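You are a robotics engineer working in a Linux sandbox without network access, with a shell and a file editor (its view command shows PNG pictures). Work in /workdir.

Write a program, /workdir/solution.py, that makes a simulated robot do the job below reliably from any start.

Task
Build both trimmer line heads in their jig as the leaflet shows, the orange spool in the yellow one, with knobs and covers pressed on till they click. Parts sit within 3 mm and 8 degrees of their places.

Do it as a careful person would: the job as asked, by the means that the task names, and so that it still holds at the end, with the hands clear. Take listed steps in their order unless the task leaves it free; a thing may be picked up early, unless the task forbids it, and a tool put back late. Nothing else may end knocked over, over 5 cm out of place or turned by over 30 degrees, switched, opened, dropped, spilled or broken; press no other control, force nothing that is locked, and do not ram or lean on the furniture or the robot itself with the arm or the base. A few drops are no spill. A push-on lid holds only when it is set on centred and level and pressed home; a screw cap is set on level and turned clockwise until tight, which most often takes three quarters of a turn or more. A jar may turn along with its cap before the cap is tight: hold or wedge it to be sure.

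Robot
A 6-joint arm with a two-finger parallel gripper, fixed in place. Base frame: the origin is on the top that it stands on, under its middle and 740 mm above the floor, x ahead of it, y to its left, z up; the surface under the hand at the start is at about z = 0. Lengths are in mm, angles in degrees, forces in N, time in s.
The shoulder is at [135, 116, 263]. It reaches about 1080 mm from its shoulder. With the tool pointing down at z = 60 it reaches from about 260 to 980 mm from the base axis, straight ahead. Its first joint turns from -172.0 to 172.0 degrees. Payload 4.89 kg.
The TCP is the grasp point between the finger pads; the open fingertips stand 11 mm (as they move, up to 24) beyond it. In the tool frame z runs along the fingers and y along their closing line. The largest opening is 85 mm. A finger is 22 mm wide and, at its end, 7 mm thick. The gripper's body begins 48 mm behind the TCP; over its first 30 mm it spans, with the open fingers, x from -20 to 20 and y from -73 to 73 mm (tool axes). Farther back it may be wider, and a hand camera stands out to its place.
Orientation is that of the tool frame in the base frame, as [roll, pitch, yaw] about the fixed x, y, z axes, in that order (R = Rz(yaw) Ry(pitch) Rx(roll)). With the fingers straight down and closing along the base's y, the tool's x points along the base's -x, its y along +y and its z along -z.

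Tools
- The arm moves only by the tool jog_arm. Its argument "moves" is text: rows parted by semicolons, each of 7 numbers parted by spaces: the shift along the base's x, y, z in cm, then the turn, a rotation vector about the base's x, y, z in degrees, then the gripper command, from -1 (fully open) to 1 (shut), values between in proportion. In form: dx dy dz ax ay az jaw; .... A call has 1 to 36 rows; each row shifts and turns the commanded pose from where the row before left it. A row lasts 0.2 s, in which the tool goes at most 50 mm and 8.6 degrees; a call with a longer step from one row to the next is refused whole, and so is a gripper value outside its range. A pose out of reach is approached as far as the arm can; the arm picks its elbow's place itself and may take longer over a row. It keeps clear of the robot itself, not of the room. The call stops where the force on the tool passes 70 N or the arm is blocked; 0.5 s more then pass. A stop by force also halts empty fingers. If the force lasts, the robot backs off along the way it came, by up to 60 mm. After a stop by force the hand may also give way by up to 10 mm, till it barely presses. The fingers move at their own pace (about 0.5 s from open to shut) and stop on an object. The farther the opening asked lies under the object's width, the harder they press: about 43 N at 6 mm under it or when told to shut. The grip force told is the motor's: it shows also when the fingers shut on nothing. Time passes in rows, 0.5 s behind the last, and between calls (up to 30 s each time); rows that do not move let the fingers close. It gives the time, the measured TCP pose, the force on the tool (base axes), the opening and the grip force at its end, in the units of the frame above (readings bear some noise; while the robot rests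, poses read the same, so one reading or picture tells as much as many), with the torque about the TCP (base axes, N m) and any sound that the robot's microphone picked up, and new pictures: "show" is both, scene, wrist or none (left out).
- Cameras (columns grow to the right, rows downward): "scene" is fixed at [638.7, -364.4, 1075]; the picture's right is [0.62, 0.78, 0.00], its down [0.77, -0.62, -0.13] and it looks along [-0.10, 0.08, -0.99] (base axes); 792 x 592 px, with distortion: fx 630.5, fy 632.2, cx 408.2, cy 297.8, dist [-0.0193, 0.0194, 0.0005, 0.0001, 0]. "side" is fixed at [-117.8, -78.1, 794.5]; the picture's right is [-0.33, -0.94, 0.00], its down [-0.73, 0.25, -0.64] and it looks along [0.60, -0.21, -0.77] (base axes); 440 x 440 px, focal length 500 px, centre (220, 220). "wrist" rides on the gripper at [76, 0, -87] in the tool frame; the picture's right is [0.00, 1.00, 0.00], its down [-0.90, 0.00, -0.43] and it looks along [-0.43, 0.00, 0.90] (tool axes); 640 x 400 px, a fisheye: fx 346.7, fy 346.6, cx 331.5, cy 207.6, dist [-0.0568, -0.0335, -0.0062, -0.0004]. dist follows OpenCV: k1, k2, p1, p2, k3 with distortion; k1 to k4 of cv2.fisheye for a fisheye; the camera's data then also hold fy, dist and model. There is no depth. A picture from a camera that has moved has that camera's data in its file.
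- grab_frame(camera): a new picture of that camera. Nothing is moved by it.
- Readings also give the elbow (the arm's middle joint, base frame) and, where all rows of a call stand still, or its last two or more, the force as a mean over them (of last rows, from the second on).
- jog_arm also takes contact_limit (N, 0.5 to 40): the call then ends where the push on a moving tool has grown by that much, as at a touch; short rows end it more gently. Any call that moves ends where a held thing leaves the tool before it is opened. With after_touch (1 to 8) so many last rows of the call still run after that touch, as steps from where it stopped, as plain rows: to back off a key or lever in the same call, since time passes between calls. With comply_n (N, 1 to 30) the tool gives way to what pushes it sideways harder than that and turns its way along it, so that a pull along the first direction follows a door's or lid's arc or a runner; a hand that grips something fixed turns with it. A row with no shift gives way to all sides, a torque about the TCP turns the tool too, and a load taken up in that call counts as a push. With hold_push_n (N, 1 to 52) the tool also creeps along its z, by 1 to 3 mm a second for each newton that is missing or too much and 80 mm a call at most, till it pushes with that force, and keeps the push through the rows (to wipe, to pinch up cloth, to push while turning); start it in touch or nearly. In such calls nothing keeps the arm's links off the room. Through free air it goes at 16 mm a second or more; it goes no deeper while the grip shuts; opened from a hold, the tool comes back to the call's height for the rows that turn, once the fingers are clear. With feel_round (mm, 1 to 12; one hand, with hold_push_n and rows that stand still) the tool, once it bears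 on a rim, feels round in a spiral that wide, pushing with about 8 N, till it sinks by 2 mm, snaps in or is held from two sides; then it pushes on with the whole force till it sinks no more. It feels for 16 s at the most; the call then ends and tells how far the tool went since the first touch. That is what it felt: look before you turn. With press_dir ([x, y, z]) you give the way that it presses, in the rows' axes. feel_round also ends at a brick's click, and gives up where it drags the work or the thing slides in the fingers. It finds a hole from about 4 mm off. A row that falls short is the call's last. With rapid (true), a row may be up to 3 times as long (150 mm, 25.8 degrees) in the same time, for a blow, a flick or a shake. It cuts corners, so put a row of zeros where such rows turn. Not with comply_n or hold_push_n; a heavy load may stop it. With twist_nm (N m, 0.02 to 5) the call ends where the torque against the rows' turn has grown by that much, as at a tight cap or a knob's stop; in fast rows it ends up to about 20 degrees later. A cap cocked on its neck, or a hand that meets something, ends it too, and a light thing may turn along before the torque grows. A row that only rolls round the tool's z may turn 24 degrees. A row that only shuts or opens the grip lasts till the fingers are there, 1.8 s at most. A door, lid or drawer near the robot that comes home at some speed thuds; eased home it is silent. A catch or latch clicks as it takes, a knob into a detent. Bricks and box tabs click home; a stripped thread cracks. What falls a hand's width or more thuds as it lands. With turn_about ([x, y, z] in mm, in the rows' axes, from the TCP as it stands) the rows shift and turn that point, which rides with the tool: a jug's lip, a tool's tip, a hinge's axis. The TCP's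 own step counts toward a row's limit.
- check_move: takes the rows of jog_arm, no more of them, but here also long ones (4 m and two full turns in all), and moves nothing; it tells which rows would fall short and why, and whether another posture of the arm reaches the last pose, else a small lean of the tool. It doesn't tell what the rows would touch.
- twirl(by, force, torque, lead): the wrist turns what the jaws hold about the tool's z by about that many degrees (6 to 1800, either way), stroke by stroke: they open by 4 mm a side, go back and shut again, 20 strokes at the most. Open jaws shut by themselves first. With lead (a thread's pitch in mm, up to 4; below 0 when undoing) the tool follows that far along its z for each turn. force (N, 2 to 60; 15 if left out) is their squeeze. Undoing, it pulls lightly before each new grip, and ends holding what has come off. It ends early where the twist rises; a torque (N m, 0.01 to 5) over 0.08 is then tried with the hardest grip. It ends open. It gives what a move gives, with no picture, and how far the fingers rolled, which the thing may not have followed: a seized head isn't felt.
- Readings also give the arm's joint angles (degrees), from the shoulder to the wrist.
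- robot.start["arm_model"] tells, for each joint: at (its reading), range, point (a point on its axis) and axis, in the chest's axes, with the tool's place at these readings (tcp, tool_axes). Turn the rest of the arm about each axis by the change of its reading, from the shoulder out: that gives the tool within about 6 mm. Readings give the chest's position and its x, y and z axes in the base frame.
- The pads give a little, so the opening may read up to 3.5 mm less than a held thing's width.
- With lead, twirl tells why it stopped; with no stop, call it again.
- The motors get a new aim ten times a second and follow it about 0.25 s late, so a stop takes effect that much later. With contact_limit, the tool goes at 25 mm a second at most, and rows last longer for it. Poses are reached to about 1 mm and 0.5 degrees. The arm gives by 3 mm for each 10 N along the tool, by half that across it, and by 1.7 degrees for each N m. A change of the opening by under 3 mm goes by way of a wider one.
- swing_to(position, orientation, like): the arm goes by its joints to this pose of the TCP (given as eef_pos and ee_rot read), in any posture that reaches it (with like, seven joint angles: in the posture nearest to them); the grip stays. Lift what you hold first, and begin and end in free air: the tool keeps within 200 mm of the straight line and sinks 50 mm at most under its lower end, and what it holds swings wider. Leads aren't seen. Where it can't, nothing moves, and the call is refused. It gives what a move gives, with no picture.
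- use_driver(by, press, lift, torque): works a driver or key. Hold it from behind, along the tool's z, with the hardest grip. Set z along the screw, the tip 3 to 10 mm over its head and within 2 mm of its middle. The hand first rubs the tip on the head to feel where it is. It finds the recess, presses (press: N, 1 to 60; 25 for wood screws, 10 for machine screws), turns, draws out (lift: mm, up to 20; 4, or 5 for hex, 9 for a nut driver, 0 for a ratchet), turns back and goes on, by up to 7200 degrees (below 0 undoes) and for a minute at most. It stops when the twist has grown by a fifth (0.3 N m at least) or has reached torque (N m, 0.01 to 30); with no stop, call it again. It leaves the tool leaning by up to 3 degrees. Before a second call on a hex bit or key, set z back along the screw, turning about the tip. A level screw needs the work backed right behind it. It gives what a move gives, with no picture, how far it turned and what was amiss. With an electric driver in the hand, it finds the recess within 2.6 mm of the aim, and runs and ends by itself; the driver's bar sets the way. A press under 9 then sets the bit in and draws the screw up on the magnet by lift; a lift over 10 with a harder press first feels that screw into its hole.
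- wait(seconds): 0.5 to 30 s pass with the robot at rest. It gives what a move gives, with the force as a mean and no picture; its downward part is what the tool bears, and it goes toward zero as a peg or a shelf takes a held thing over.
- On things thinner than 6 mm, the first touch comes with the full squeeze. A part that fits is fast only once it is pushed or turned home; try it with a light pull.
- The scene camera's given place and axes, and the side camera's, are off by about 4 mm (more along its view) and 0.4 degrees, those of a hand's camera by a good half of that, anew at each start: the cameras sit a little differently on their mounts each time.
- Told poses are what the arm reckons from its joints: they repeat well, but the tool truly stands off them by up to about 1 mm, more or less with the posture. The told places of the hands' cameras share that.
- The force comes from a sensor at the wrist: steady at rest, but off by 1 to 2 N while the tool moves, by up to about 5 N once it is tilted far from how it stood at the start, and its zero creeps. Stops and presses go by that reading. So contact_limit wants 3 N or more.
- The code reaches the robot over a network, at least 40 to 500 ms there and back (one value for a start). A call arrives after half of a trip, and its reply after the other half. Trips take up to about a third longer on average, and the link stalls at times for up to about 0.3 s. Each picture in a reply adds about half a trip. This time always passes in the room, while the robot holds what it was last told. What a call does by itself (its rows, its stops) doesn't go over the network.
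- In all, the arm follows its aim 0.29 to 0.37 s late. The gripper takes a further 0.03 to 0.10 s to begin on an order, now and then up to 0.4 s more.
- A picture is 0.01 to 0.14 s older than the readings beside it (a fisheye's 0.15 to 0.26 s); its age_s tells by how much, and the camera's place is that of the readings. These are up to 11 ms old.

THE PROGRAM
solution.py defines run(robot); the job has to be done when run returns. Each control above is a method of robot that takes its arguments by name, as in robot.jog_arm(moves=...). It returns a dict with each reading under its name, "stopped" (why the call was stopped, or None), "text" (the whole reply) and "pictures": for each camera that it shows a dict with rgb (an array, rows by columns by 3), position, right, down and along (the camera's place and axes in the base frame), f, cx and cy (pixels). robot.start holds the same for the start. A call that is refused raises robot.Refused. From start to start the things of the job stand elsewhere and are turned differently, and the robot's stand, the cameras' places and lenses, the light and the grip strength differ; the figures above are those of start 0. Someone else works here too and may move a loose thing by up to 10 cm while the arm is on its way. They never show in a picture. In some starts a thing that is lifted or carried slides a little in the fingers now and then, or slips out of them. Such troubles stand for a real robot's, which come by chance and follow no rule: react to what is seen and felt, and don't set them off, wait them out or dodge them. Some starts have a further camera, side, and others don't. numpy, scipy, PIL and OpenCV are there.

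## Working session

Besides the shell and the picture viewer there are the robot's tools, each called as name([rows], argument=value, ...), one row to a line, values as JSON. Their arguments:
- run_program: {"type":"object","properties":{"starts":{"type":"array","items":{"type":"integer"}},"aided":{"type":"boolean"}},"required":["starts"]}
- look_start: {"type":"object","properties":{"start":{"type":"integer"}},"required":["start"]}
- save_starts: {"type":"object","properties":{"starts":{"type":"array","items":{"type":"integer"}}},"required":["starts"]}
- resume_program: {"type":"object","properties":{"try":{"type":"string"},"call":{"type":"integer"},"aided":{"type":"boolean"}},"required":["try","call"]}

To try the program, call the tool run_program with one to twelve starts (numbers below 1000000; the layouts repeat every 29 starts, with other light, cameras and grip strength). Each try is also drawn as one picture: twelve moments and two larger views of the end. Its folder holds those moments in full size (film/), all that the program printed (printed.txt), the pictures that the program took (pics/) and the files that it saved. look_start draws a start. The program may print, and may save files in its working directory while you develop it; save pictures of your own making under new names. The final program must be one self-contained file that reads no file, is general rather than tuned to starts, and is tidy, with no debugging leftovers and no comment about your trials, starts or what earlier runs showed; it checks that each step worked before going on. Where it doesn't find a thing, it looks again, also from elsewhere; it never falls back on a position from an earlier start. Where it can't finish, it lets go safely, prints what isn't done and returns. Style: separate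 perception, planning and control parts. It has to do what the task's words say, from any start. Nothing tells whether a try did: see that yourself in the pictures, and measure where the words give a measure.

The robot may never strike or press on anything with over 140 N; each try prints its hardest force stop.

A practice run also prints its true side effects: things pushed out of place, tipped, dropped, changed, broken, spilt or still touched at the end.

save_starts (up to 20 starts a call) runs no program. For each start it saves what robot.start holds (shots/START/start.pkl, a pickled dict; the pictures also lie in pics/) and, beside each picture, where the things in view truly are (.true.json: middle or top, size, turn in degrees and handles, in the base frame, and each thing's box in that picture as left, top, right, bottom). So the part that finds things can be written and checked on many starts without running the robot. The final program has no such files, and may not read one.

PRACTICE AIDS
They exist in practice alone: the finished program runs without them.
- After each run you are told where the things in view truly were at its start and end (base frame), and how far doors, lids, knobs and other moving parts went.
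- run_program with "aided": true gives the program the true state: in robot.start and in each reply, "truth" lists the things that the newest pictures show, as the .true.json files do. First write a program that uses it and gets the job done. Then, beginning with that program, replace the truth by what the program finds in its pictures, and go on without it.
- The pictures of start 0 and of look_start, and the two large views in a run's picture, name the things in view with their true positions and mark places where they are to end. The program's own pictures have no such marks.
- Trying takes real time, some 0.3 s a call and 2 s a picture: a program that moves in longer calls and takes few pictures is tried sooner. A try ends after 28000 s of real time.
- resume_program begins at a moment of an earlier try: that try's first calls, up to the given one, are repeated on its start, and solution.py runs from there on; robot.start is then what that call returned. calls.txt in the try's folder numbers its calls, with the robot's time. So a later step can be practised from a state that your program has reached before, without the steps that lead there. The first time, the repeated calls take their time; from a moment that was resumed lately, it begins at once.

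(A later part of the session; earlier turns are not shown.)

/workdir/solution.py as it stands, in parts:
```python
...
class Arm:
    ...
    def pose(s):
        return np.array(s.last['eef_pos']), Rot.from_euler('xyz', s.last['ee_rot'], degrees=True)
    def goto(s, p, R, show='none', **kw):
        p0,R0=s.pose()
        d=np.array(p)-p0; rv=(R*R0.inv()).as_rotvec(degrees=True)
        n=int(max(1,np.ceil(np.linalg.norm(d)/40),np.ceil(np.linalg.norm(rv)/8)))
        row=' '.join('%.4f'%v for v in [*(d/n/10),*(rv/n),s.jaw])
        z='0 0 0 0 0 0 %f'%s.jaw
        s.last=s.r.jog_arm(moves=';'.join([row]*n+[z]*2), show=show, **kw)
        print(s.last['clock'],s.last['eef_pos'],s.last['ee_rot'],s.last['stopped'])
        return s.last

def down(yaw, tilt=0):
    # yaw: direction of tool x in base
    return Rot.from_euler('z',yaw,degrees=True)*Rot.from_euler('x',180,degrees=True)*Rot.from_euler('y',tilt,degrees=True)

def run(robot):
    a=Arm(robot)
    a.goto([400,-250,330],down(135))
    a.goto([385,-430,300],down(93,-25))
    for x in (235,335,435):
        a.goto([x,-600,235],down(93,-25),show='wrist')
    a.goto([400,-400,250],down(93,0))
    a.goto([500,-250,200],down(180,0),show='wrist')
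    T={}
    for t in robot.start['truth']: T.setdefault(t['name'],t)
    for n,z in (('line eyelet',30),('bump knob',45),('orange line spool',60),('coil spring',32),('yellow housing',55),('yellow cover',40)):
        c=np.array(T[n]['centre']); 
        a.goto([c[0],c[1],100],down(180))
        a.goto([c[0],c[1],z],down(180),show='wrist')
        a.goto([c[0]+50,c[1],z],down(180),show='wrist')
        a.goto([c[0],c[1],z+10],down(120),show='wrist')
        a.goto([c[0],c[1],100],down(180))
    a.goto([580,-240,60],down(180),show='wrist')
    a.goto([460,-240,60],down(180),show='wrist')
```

run_program(starts=[29], aided=true)

```text
start 29: the program ran to its end; ended at 95 s after 39 calls; force stops 0; side effects: none; picture: runs/005_start29/film.png
truly, at the start (base frame, mm): line eyelet middle [576.0, -121.0, 8.0], turned 86.0 degrees; line eyelet middle [725.0, -219.0, 8.0], turned -117.0 degrees; yellow housing middle [875.0, -312.0, 17.0], turned -168.0 degrees; coil spring middle [699.0, -269.0, 8.0], turned 117.0 degrees; orange line spool middle [474.0, -87.0, 20.0], turned -105.0 degrees; line eyelet middle [383.0, -90.0, 8.0], turned 94.0 degrees; line eyelet middle [291.0, -318.0, 8.0], turned 54.0 degrees; red housing middle [351.0, -4.0, 17.0], turned -68.0 degrees; coil spring middle [203.0, -310.0, 8.0], turned -123.0 degrees; green line spool middle [289.0, -228.0, 20.0], turned 178.0 degrees; bump knob middle [650.0, -62.0, 12.0], turned -64.0 degrees; yellow cover middle [675.0, -398.0, 10.0], turned -80.0 degrees; bump knob middle [252.0, -363.0, 12.0], turned -90.0 degrees; red cover middle [532.0, -375.0, 10.0], turned -50.0 degrees; line head leaflet middle [383.0, -565.0, 133.0], turned -177.0 degrees
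truly, at the end (base frame, mm): line eyelet middle [576.0, -121.0, 8.0], turned 86.0 degrees; line eyelet middle [725.0, -219.0, 8.0], turned -117.0 degrees; yellow housing middle [875.0, -312.0, 17.0], turned -168.0 degrees; coil spring middle [699.0, -269.0, 8.0], turned 117.0 degrees; orange line spool middle [474.0, -87.0, 20.0], turned -105.0 degrees; line eyelet middle [383.0, -90.0, 8.0], turned 94.0 degrees; line eyelet middle [291.0, -318.0, 8.0], turned 54.0 degrees; red housing middle [351.0, -4.0, 17.0], turned -68.0 degrees; coil spring middle [203.0, -310.0, 8.0], turned -123.0 degrees; green line spool middle [289.0, -228.0, 20.0], turned 178.0 degrees; bump knob middle [650.0, -62.0, 12.0], turned -64.0 degrees; yellow cover middle [675.0, -398.0, 10.0], turned -80.0 degrees; bump knob middle [252.0, -363.0, 12.0], turned -90.0 degrees; red cover middle [532.0, -375.0, 10.0], turned -50.0 degrees; line head leaflet middle [389.0, -587.0, 133.0], turned -175.0 degrees
2.4 [399.6, -250.3, 330.6] [180.0, 0.2, 134.8] None
5.2 [385.5, -430.0, 299.7] [180.0, 24.8, 93.0] None
7.7 [234.8, -599.5, 235.4] [179.8, 24.8, 93.1] None
9.7 [334.9, -600.3, 234.7] [-179.7, 25.3, 93.1] None
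11.7 [435.6, -599.8, 234.7] [-180.0, 25.0, 93.0] None
14.3 [399.7, -400.5, 249.0] [-180.0, -0.1, 93.0] None
17.9 [499.4, -249.9, 200.2] [179.9, 0.1, 179.9] None
20.3 [576.0, -120.6, 100.1] [179.9, 0.1, 179.8] None
22.0 [575.9, -121.8, 30.4] [-179.9, -0.3, -179.7] None
23.8 [626.3, -120.7, 29.8] [179.9, 0.1, 179.8] None
26.9 [576.5, -120.6, 40.2] [-179.6, 0.1, 120.3] None
29.9 [575.2, -121.0, 100.3] [179.9, 0.0, 179.8] None
31.8 [649.7, -61.9, 99.9] [179.9, -0.1, -179.7] None
33.5 [649.9, -62.3, 44.8] [179.9, 0.0, 179.8] None
35.4 [699.8, -62.2, 45.0] [179.9, -0.1, 179.8] None
38.4 [650.5, -61.6, 54.6] [-179.9, -0.1, 120.4] None
41.4 [649.8, -63.6, 99.9] [180.0, 0.0, 179.8] None
43.8 [473.1, -86.2, 100.5] [-180.0, 0.1, -179.8] None
45.5 [474.2, -87.3, 60.0] [-180.0, 0.2, 179.8] None
47.3 [523.7, -86.9, 59.8] [-179.8, -0.3, -179.7] None
50.3 [474.8, -86.6, 70.1] [179.9, 0.2, 119.6] None
53.4 [473.9, -87.6, 100.3] [180.0, 0.2, -179.8] None
56.3 [698.3, -269.7, 99.5] [179.9, 0.0, -179.8] None
58.0 [699.1, -268.6, 32.3] [-179.9, -0.5, 179.7] None
59.8 [749.2, -268.6, 32.0] [179.9, 0.3, -179.8] None
62.9 [698.9, -269.9, 41.3] [180.0, 0.3, 119.8] None
65.9 [698.7, -269.2, 99.9] [-179.9, -0.1, 180.0] None
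68.2 [875.3, -311.6, 100.0] [-179.9, -0.1, 180.0] None
69.9 [875.4, -312.3, 55.4] [-179.9, -0.1, 180.0] None
71.8 [924.2, -311.6, 55.1] [-179.9, -0.1, 180.0] None
74.8 [875.0, -313.2, 64.4] [179.8, 0.3, 120.2] None
77.8 [875.4, -312.5, 100.0] [179.9, 0.0, 179.7] None
80.3 [674.5, -397.4, 100.2] [179.9, -0.3, -179.8] None
82.0 [675.0, -398.2, 40.1] [-179.7, 0.3, 179.6] None
83.9 [725.2, -397.8, 39.9] [179.8, 0.0, -179.8] None
86.9 [674.9, -398.1, 50.3] [180.0, -0.1, 120.1] None
90.0 [675.2, -398.0, 100.2] [179.9, 0.1, 179.7] None
92.3 [579.8, -239.6, 59.8] [-179.9, -0.2, -179.9] None
94.3 [460.6, -240.0, 60.0] [-179.9, 0.0, -179.9] None
```

```bash
cd /workdir; python3 -c "
import cv2,numpy as np,glob
f=sorted(glob.glob('runs/005_start29/pics/*wrist.png'))
print(len(f))
ims=[cv2.imread(x) for x in f]
r=lambda i: cv2.rotate(i,cv2.ROTATE_180)
cv2.imwrite('v/a.png',np.vstack([np.hstack([r(ims[1]),r(ims[2])]),np.hstack([r(ims[3]),ims[4]])]))
cv2.imwrite('v/b.png',np.vstack([np.hstack(ims[5+3*k:8+3*k]) for k in range(3)]))
cv2.imwrite('v/c.png',np.vstack([np.hstack(ims[5+3*k:8+3*k]) for k in range(3,6)]))
cv2.imwrite('v/d.png',np.hstack(ims[-2:]))
"
```

```text
25
```

View /workdir/v/a.png

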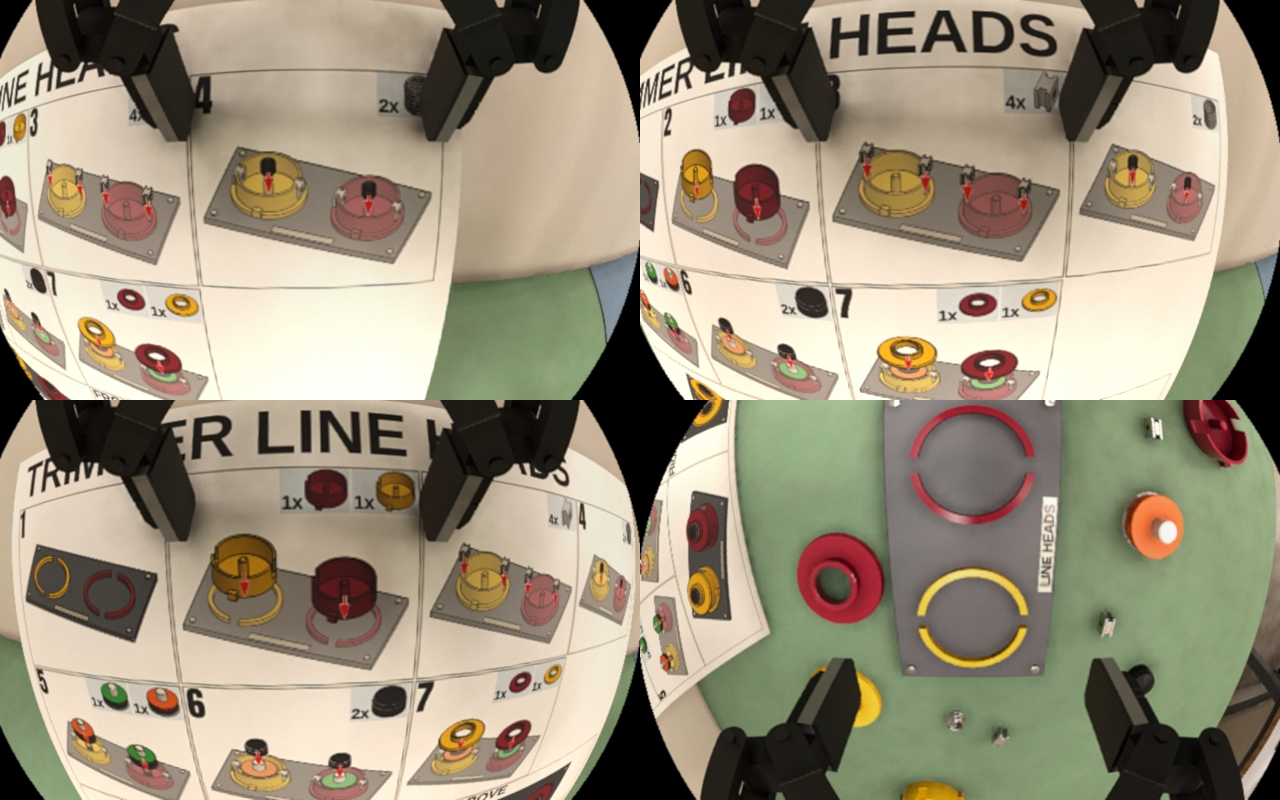

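View /workdir/v/b.png

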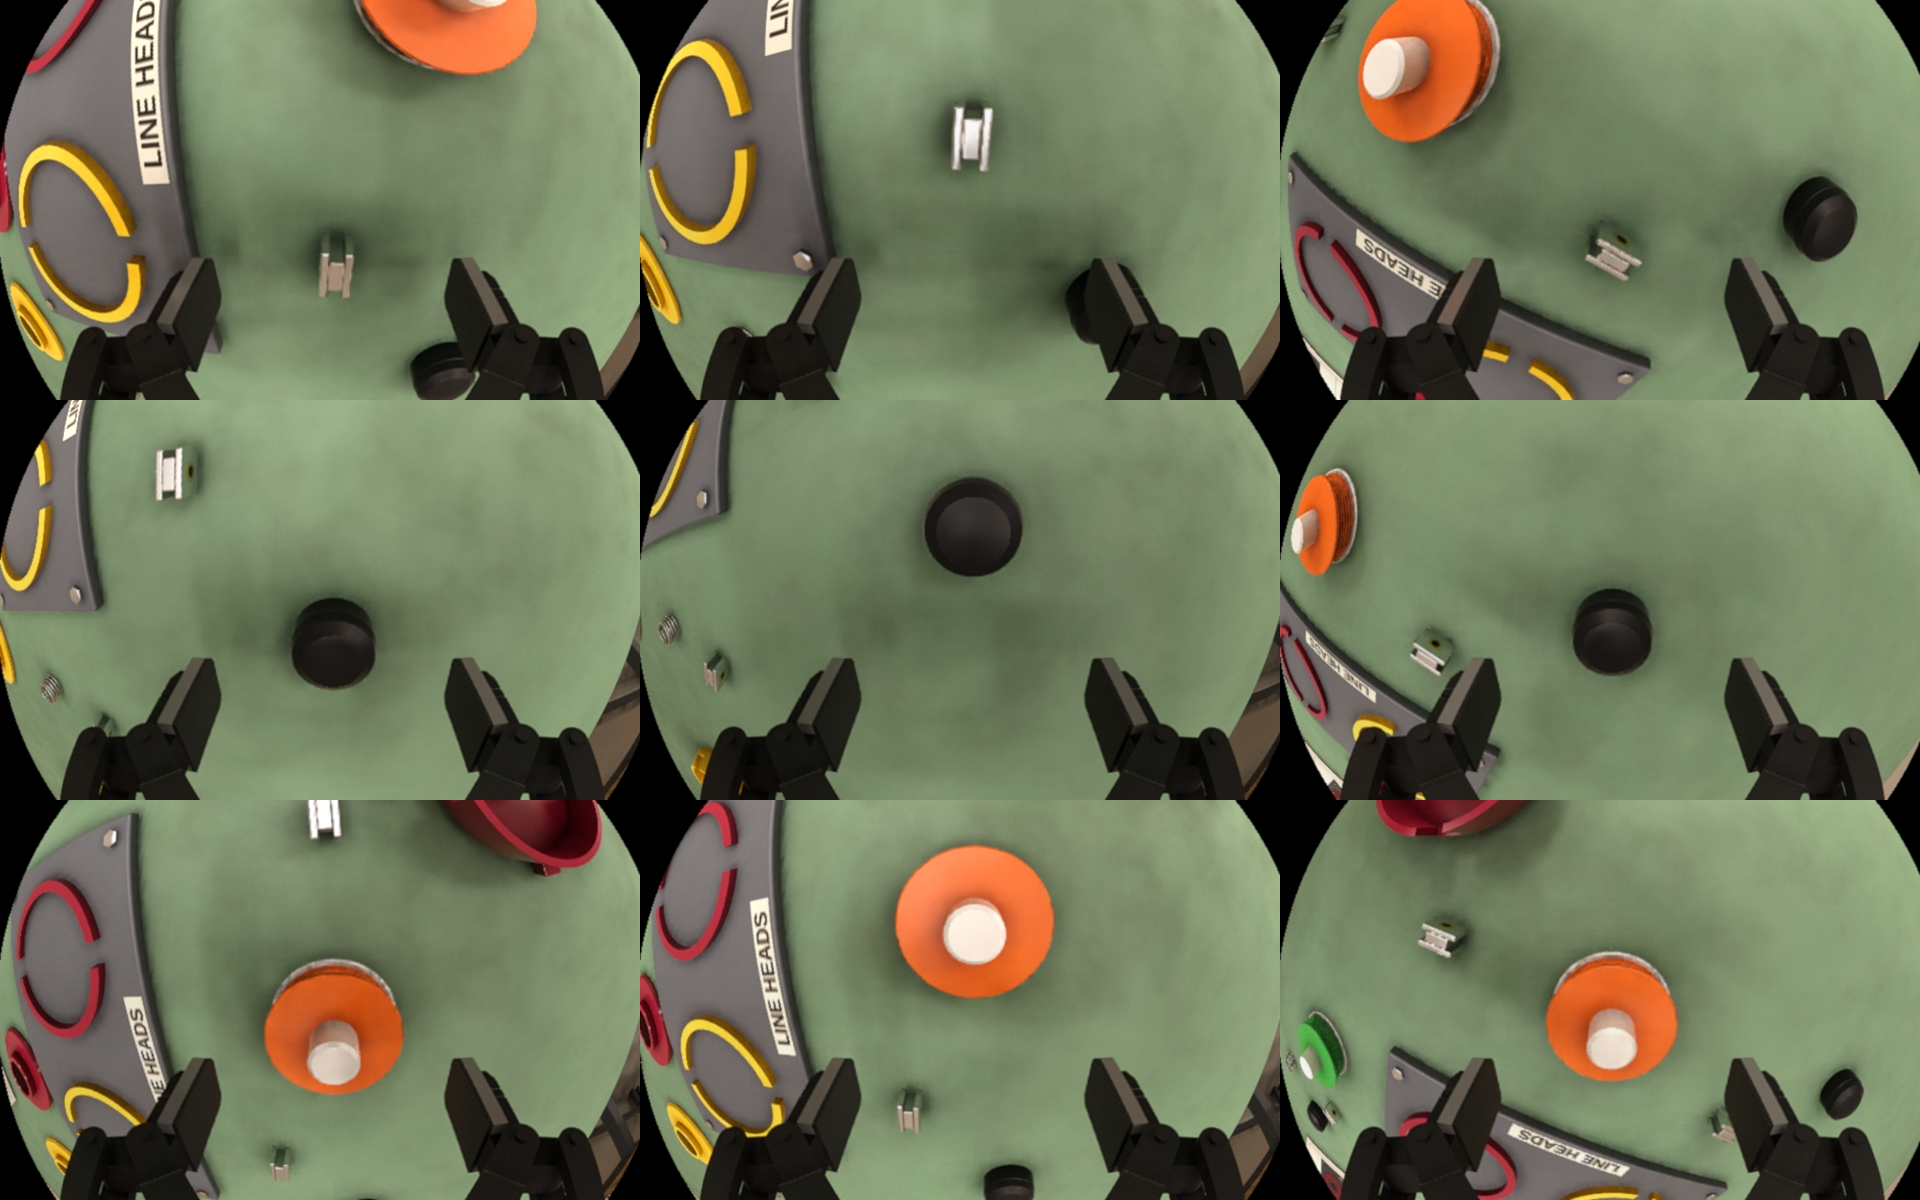

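View /workdir/v/c.png

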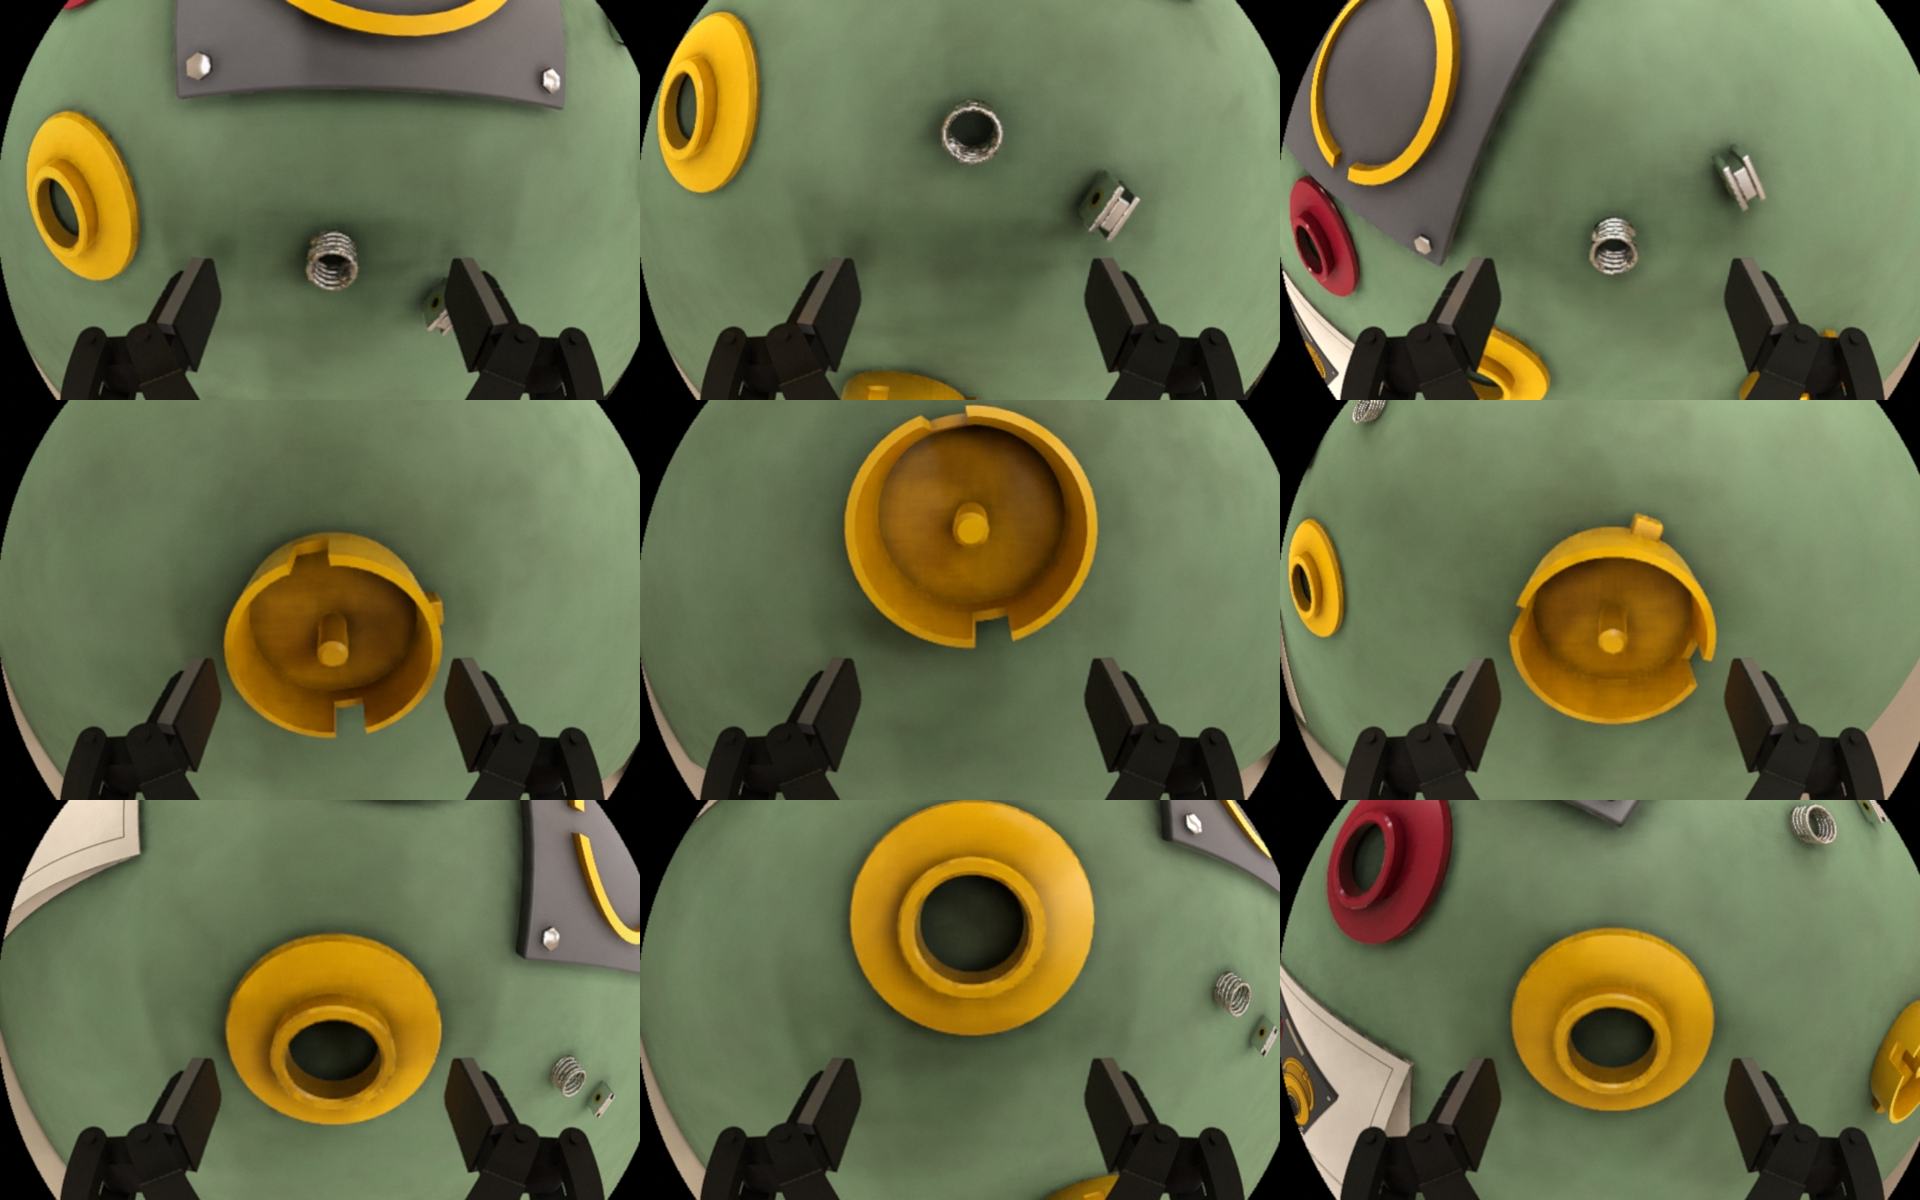

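```bash
cd /workdir; mkdir -p dev; cat > dev/common.py <<'EOF'
import json, pickle, glob, numpy as np, cv2
def truth(i):
    th={}
    for c in ['scene','wrist','side']:
        try: T=json.load(open(f'/workdir/shots/{i}/pics/000_{c}.true.json'))['things']
        except FileNotFoundError: continue
        for t in T: th[(t['name'],tuple(t['centre']))]=t
    return list(th.values())
def start(i): return pickle.load(open(f'/workdir/shots/{i}/start.pkl','rb'))
def loadpic(path):
    d=json.load(open(path.replace('.png','.json')))
    d={k:(np.array(v,float) if isinstance(v,list) else v) for k,v in d.items()}
    d['rgb']=cv2.imread(path)[:,:,::-1].copy()
    return d
EOF
cd dev; python3 -c "
from common import *
for i in range(29):
    T=truth(i); P=[t for t in T if t['size'][0]<200]
    L=[t for t in T+(truth(i+29) if i<11 else []) if t['size'][0]>200]
    d=sorted([(round(np.hypot(t['centre'][0]-60,t['centre'][1])),t['name'][-8:],t['centre'][:2]) for t in P])
    s=''
    if L:
        L=L[0]; a=np.radians(L['yaw']); R=np.array([[np.cos(a),np.sin(a)],[-np.sin(a),np.cos(a)]])
        q=[(R@(np.array(t['centre'][:2])-L['centre'][:2]),t) for t in P]
        q=sorted([(round(np.hypot(max(abs(p[0])-210,0),max(abs(p[1])-96,0))),t['name'][-7:],p.round().tolist()) for p,t in q])
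        s=q[:2]
    print(i,d[:2],[x[:2] for x in d[-2:]],s)
"
```

```text
0 [(291, ' housing', [351.0, -4.0]), (323, 'ne spool', [289.0, -228.0])] [(733, 'ow cover'), (873, ' housing')] [(86, 'd cover', [-159.0, -182.0]), (106, 'w cover', [-300.0, -151.0])]
1 [(348, ' housing', [373.0, -151.0]), (365, 'e eyelet', [162.0, -350.0])] [(885, 'e eyelet'), (945, 'ump knob')] 
2 [(215, ' housing', [219.0, -145.0]), (347, 'e eyelet', [321.0, -228.0])] [(842, 'l spring'), (892, 'e eyelet')] 
3 [(269, 'e eyelet', [249.0, -191.0]), (340, 'l spring', [218.0, -301.0])] [(888, 'ne spool'), (964, 'ump knob')] [(96, 'd cover', [122.0, -192.0]), (96, 'mp knob', [282.0, -160.0])]
4 [(249, 'ne spool', [127.0, -240.0]), (320, ' housing', [324.0, -181.0])] [(795, 'ne spool'), (909, ' housing')] [(81, 'd cover', [66.0, -177.0]), (89, 'mp knob', [191.0, -185.0])]
5 [(160, ' housing', [202.0, -74.0]), (287, 'ump knob', [214.0, -242.0])] [(852, 'ump knob'), (858, 'l spring')] [(87, 'w cover', [-137.0, -183.0]), (89, ' spring', [14.0, -185.0])]
6 [(307, ' housing', [126.0, -300.0]), (318, 'ne spool', [368.0, -79.0])] [(809, 'ump knob'), (879, 'e eyelet')] [(52, 'mp knob', [-257.0, -119.0]), (59, ' eyelet', [269.0, -86.0])]
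7 [(327, 'ump knob', [194.0, -298.0]), (329, 'ne spool', [23.0, -327.0])] [(840, 'e eyelet'), (920, ' housing')] 
8 [(267, ' housing', [299.0, -119.0]), (294, 'e eyelet', [179.0, -269.0])] [(812, 'l spring'), (845, 'ne spool')] [(80, 'e spool', [216.0, -176.0]), (83, 'd cover', [53.0, -179.0])]
9 [(233, 'ump knob', [210.0, -178.0]), (295, ' housing', [351.0, -48.0])] [(747, 'ump knob'), (902, 'ed cover')] 
10 [(249, 'ump knob', [282.0, -112.0]), (322, 'ne spool', [378.0, 50.0])] [(789, 'l spring'), (830, 'ump knob')] [(47, ' eyelet', [-257.0, -57.0]), (75, 'w cover', [-160.0, -171.0])]
11 [(211, 'ne spool', [241.0, -108.0]), (297, 'e eyelet', [320.0, -143.0])] [(823, 'e eyelet'), (927, 'ne spool')] [(61, 'd cover', [52.0, -157.0]), (73, 'mp knob', [-220.0, -168.0])]
12 [(172, 'ne spool', [225.0, -47.0]), (252, 'ump knob', [240.0, -176.0])] [(872, 'ump knob'), (921, 'ed cover')] 
13 [(291, 'l spring', [320.0, -131.0]), (304, 'e eyelet', [228.0, -253.0])] [(807, 'ump knob'), (916, 'ne spool')] 
14 [(290, 'l spring', [240.0, -227.0]), (334, ' housing', [383.0, -85.0])] [(741, 'l spring'), (830, 'ump knob')] [(70, 'd cover', [174.0, -166.0]), (71, 'mp knob', [281.0, -63.0])]
15 [(315, ' housing', [354.0, -112.0]), (367, 'e eyelet', [251.0, -313.0])] [(821, 'e eyelet'), (860, 'ump knob')] 
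16 [(350, ' housing', [362.0, -177.0]), (386, 'ump knob', [198.0, -361.0])] [(825, 'e eyelet'), (848, 'ump knob')] [(45, 'mp knob', [-236.0, -133.0]), (78, ' eyelet', [270.0, -146.0])]
17 [(350, ' housing', [370.0, -162.0]), (371, 'e eyelet', [290.0, -291.0])] [(889, 'e eyelet'), (951, 'ump knob')] [(53, ' eyelet', [263.0, -87.0]), (92, 'w cover', [-96.0, -188.0])]
18 [(300, 'ne spool', [147.0, -287.0]), (362, 'l spring', [-143.0, -300.0])] [(897, 'e eyelet'), (977, 'ump knob')] [(94, 'w cover', [-78.0, -190.0]), (103, 'd cover', [87.0, -199.0])]
19 [(279, 'e eyelet', [332.0, -64.0]), (359, 'l spring', [280.0, -284.0])] [(892, 'ne spool'), (906, 'e eyelet')] [(45, 'mp knob', [-131.0, -141.0]), (59, 'w cover', [-37.0, -155.0])]
20 [(228, 'l spring', [253.0, -121.0]), (301, 'e eyelet', [289.0, -196.0])] [(809, 'l spring'), (938, 'ump knob')] 
21 [(305, 'ne spool', [220.0, -260.0]), (383, 'ump knob', [382.0, -208.0])] [(858, 'ne spool'), (921, 'l spring')] [(61, ' eyelet', [110.0, -157.0]), (79, 'w cover', [-139.0, -175.0])]
22 [(315, ' housing', [291.0, -214.0]), (413, 'e eyelet', [280.0, -349.0])] [(847, 'ne spool'), (986, 'ow cover')] [(66, 'mp knob', [-202.0, -162.0]), (74, ' eyelet', [-117.0, -170.0])]
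23 [(265, ' housing', [292.0, -129.0]), (301, 'e eyelet', [175.0, -278.0])] [(800, 'e eyelet'), (935, 'ne spool')] 
24 [(285, 'e eyelet', [251.0, -211.0]), (366, 'e eyelet', [184.0, -344.0])] [(901, 'e eyelet'), (967, 'ne spool')] [(75, 'w cover', [-104.0, -171.0]), (83, 'e spool', [-293.0, -31.0])]
25 [(195, 'ne spool', [201.0, -135.0]), (250, 'ump knob', [172.0, -224.0])] [(743, 'e eyelet'), (794, 'l spring')] [(36, ' spring', [-87.0, -132.0]), (68, 'e spool', [122.0, -164.0])]
26 [(280, ' housing', [327.0, -83.0]), (350, 'l spring', [320.0, -234.0])] [(829, 'e eyelet'), (960, 'ump knob')] [(84, 'd cover', [54.0, -180.0]), (85, 'w cover', [-95.0, -181.0])]
27 [(236, ' housing', [261.0, -123.0]), (322, 'ump knob', [154.0, -308.0])] [(922, 'e eyelet'), (940, ' housing')] [(82, 'd cover', [70.0, -178.0]), (98, 'w cover', [-153.0, -194.0])]
28 [(252, 'l spring', [238.0, -178.0]), (372, 'ump knob', [368.0, -208.0])] [(906, 'ne spool'), (917, 'e eyelet')] 
```

```bash
cd /workdir; python3 -c "
import cv2,numpy as np
ims=[cv2.resize(cv2.imread(f'shots/{i}/pics/000_scene.png'),(660,493),interpolation=cv2.INTER_AREA) for i in (20,23,25,35,38,39)]
cv2.imwrite('v/a.png',np.vstack([np.hstack(ims[:3]),np.hstack(ims[3:])]))"
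```

```text
(no output)
```

View /workdir/v/a.png

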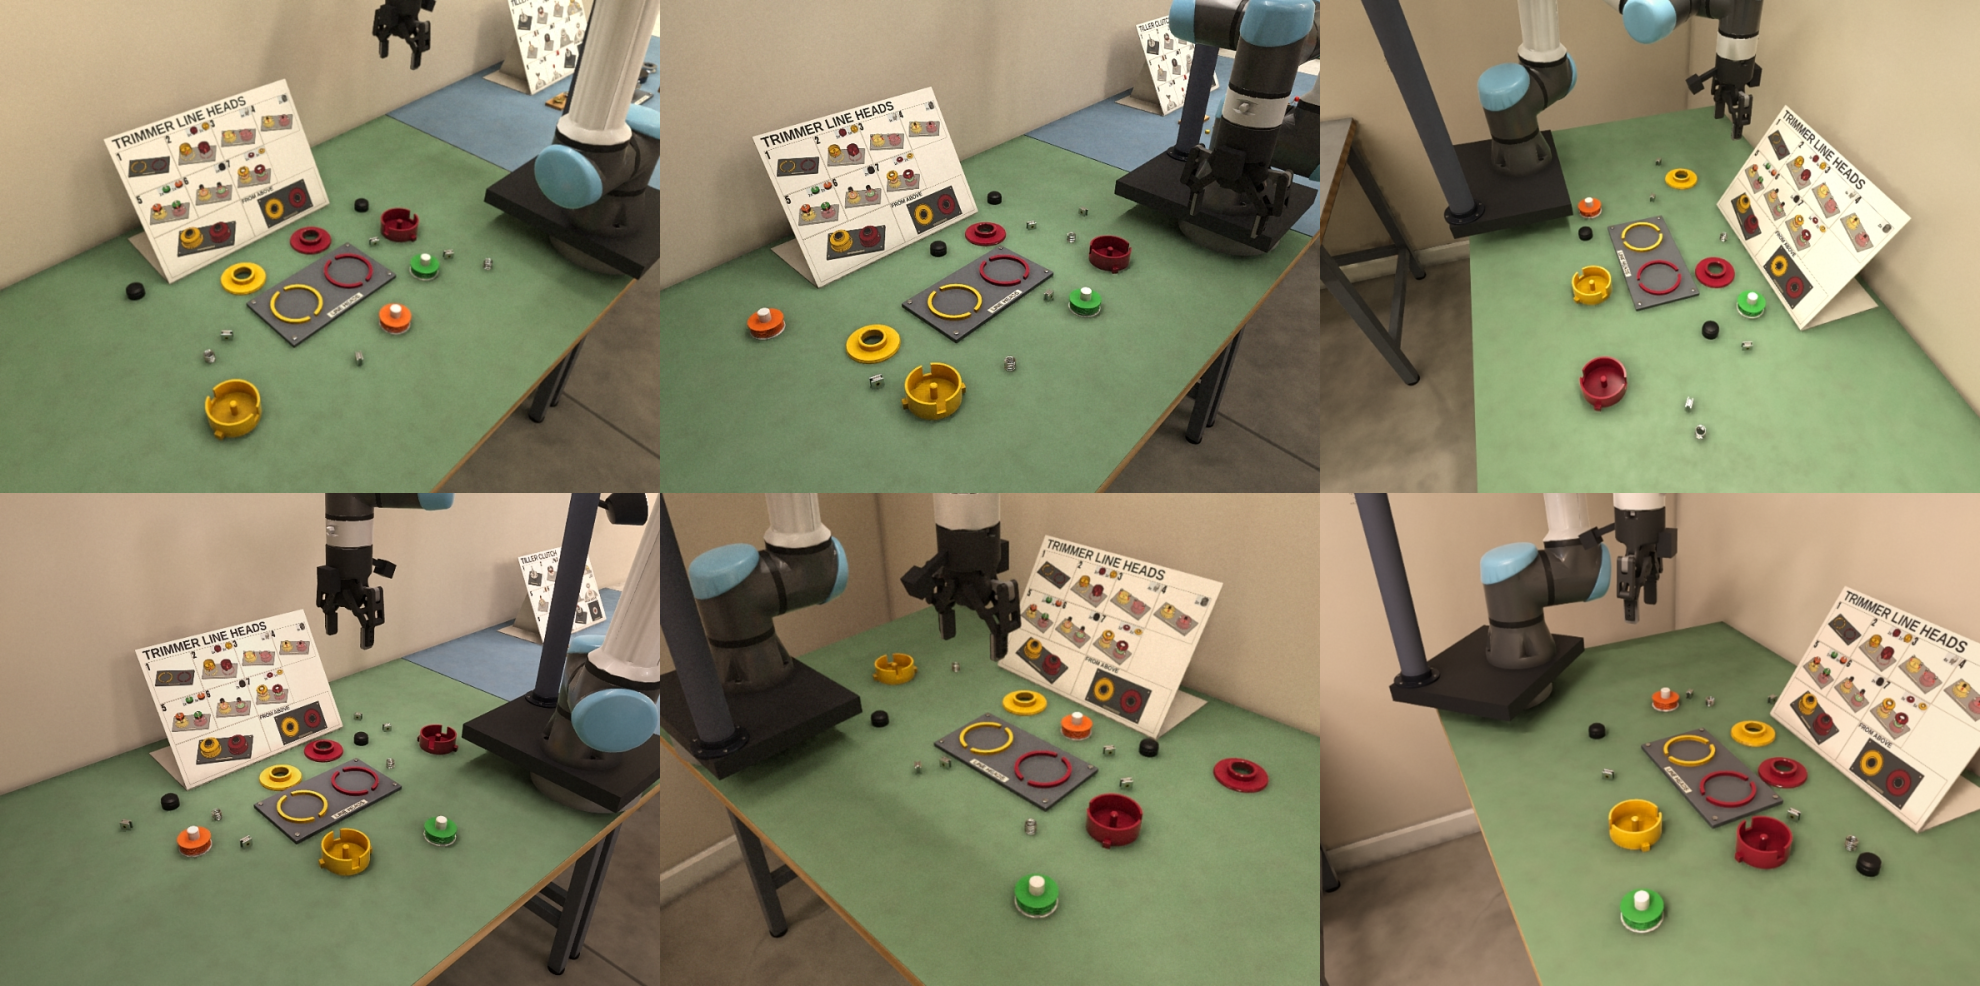

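```bash
cd /workdir; python3 -c "
import cv2,numpy as np,glob
f=sorted(glob.glob('runs/005_start29/pics/*wrist.png'))
ims=[cv2.imread(x) for x in f]
def cr(i,u,v,h=50,s=5): return cv2.resize(ims[i][v-h:v+h,u-h:u+h],None,fx=s,fy=s,interpolation=cv2.INTER_CUBIC)
r1=np.hstack([cr(5,335,265),cr(6,332,138),cr(7,333,252),cr(15,470,205)])
r2=np.hstack([cr(14,332,260),cr(15,332,132),cr(16,334,245),cr(8,333,243)])
cv2.imwrite('v/a.png',np.vstack([r1,r2]))
"
```

```text
(no output)
```

View /workdir/v/a.png

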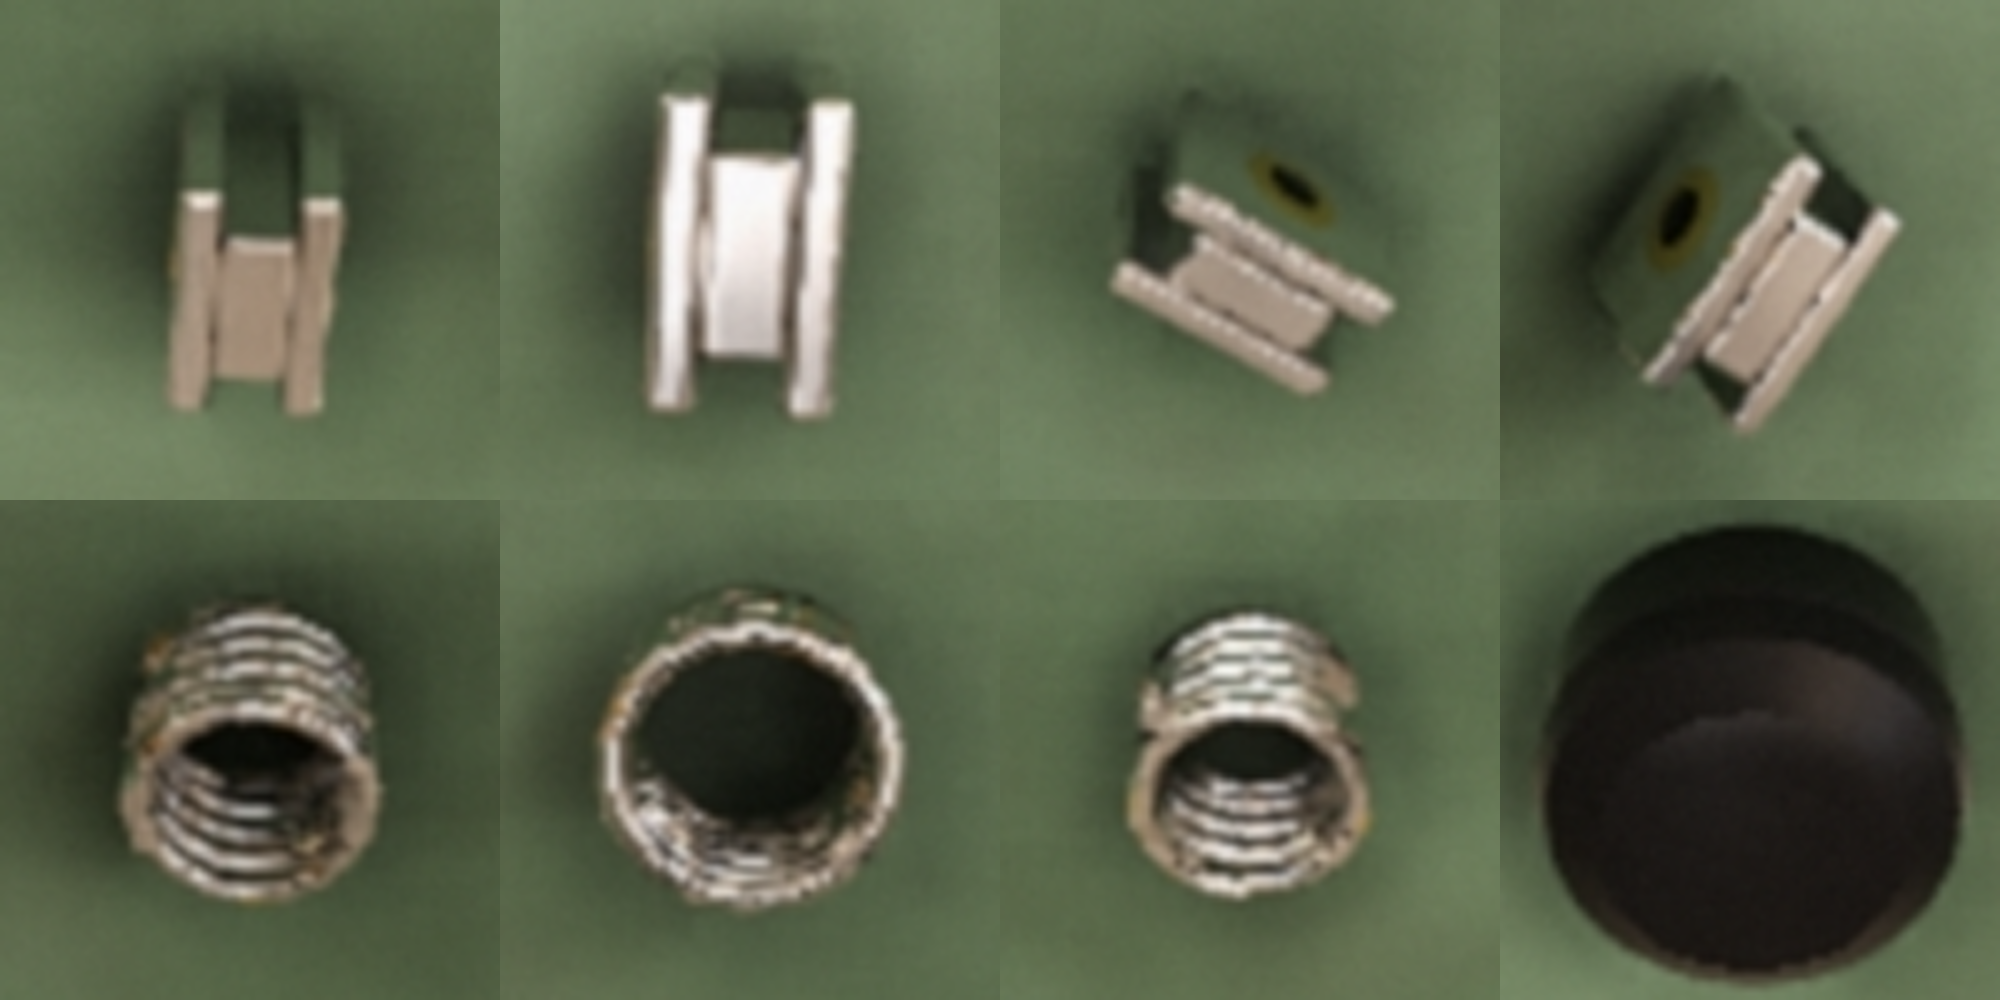

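```bash
cd /workdir; python3 - <<'EOF'
s=open('solution.py').read()
i=s.index("def run(robot)")
s=s[:i].replace("print(s.last['clock'],s.last['eef_pos'],s.last['ee_rot'],s.last['stopped'])","log(s.last['clock'],s.last['eef_pos'],s.last['ee_rot'],s.last['stopped'],s.last['opening'])")+'''
F=open('log.txt','w')
def log(*a): print(*a,file=F,flush=True)
def run(robot):
    a=Arm(robot)
    a.goto([520,-240,300],down(180))
    for yaw,z in ((180,160),(240,100),(290,100),(200,70),(120,100),(60,100),(0,100),(60,160),(120,160)):
        a.goto([520,-240,z],down(yaw),show='wrist')
    a.goto([520,-240,100],down(180))
    for yaw in (180,100,20): a.goto([575,-240,45],down(yaw),show='wrist')
    a.goto([575,-240,120],down(100))
    for yaw in (100,30,180,250): a.goto([875,-312,75] if yaw!=100 else [875,-312,110],down(yaw),show='wrist')
    a.goto([800,-150,120],down(180))
    a.goto([800,-150,60],down(180))
    for j in (-0.5,0,0.3,0.55,0.75,1,-1):
        a.jaw=j; r=robot.jog_arm(moves='0 0 0 0 0 0 %f;0 0 0 0 0 0 %f'%(j,j),show='wrist'); log('jaw',j,r['opening'],r['grasp_force'],r['eef_pos'],r['clock'])
    for mv in ['0 0 0 0 0 0']*2+['0.02 0 0 0 0 0']*4+['0 0.05 0 0 0 0']*3+['0 0 -0.1 0 0 0']*3+['0 0 0 0.3 0 0']*2+['0 0 0 0 0 0.3']*2+['1 0 0 0 0 0','-1 0 0 0 0 0','0 0 -3 0 0 0','0 0 3 0 0 0','0 0 -3 0 0 0','0 0 3 0 0 0']:
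        r=robot.jog_arm(moves=mv+' -1'); log(mv,r['eef_pos'],r['ee_rot'],r['clock'],r['force'])
        r=robot.wait(seconds=0.5); log('   wait',r['eef_pos'],r['ee_rot'],r['clock'],r['force'])
    log(r['text']); log(r.keys())
    a.last=r
    p0,R0=a.pose()
    def chk(p,R):
        d=(np.array(p)-p0)/10; rv=(R*R0.inv()).as_rotvec(degrees=True)
        r=robot.check_move(moves='0 0 10 0 0 0 -1;%f %f %f %f %f %f -1; 0 0 -10 0 0 0 -1'%(*d,*rv)); log(p,R.as_euler('xyz',degrees=True).round(),{k:v for k,v in r.items()})
    chk([202,-74,20],down(180)); chk([202,-74,20],down(90)); chk([202,-74,20],down(20)); chk([238,-90,25],down(90))
    chk([225,-47,35],down(180));chk([225,-47,35],down(45)); chk([1030,0,20],down(180)); chk([985,0,20],down(180));chk([1046,0,20],down(180,-20))
    g=robot.grab_frame(camera='wrist'); log(g.keys(),g['text'])
'''
open('solution.py','w').write(s)
EOF
```

```text
(no output)
```

run_program(starts=[29])

```text
start 29: the program ran to its end; ended at 131 s after 82 calls; force stops 0; side effects: none; picture: runs/006_start29/film.png
truly, at the start (base frame, mm): line eyelet middle [576.0, -121.0, 8.0], turned 86.0 degrees; line eyelet middle [725.0, -219.0, 8.0], turned -117.0 degrees; yellow housing middle [875.0, -312.0, 17.0], turned -168.0 degrees; coil spring middle [699.0, -269.0, 8.0], turned 117.0 degrees; orange line spool middle [474.0, -87.0, 20.0], turned -105.0 degrees; line eyelet middle [383.0, -90.0, 8.0], turned 94.0 degrees; line eyelet middle [291.0, -318.0, 8.0], turned 54.0 degrees; red housing middle [351.0, -4.0, 17.0], turned -68.0 degrees; coil spring middle [203.0, -310.0, 8.0], turned -123.0 degrees; green line spool middle [289.0, -228.0, 20.0], turned 178.0 degrees; bump knob middle [650.0, -62.0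, 12.0], turned -64.0 degrees; yellow cover middle [675.0, -398.0, 10.0], turned -80.0 degrees; bump knob middle [252.0, -363.0, 12.0], turned -90.0 degrees; red cover middle [532.0, -375.0, 10.0], turned -50.0 degrees; line head leaflet middle [383.0, -565.0, 133.0], turned -177.0 degrees
truly, at the end (base frame, mm): line eyelet middle [576.0, -121.0, 8.0], turned 86.0 degrees; line eyelet middle [725.0, -219.0, 8.0], turned -117.0 degrees; yellow housing middle [875.0, -312.0, 17.0], turned -168.0 degrees; coil spring middle [699.0, -269.0, 8.0], turned 117.0 degrees; orange line spool middle [474.0, -87.0, 20.0], turned -105.0 degrees; line eyelet middle [383.0, -90.0, 8.0], turned 94.0 degrees; line eyelet middle [291.0, -318.0, 8.0], turned 54.0 degrees; red housing middle [351.0, -4.0, 17.0], turned -68.0 degrees; coil spring middle [203.0, -310.0, 8.0], turned -123.0 degrees; green line spool middle [289.0, -228.0, 20.0], turned 178.0 degrees; bump knob middle [650.0, -62.0, 12.0], turned -64.0 degrees; yellow cover middle [675.0, -398.0, 10.0], turned -80.0 degrees; bump knob middle [252.0, -363.0, 12.0], turned -90.0 degrees; red cover middle [532.0, -375.0, 10.0], turned -50.0 degrees
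```

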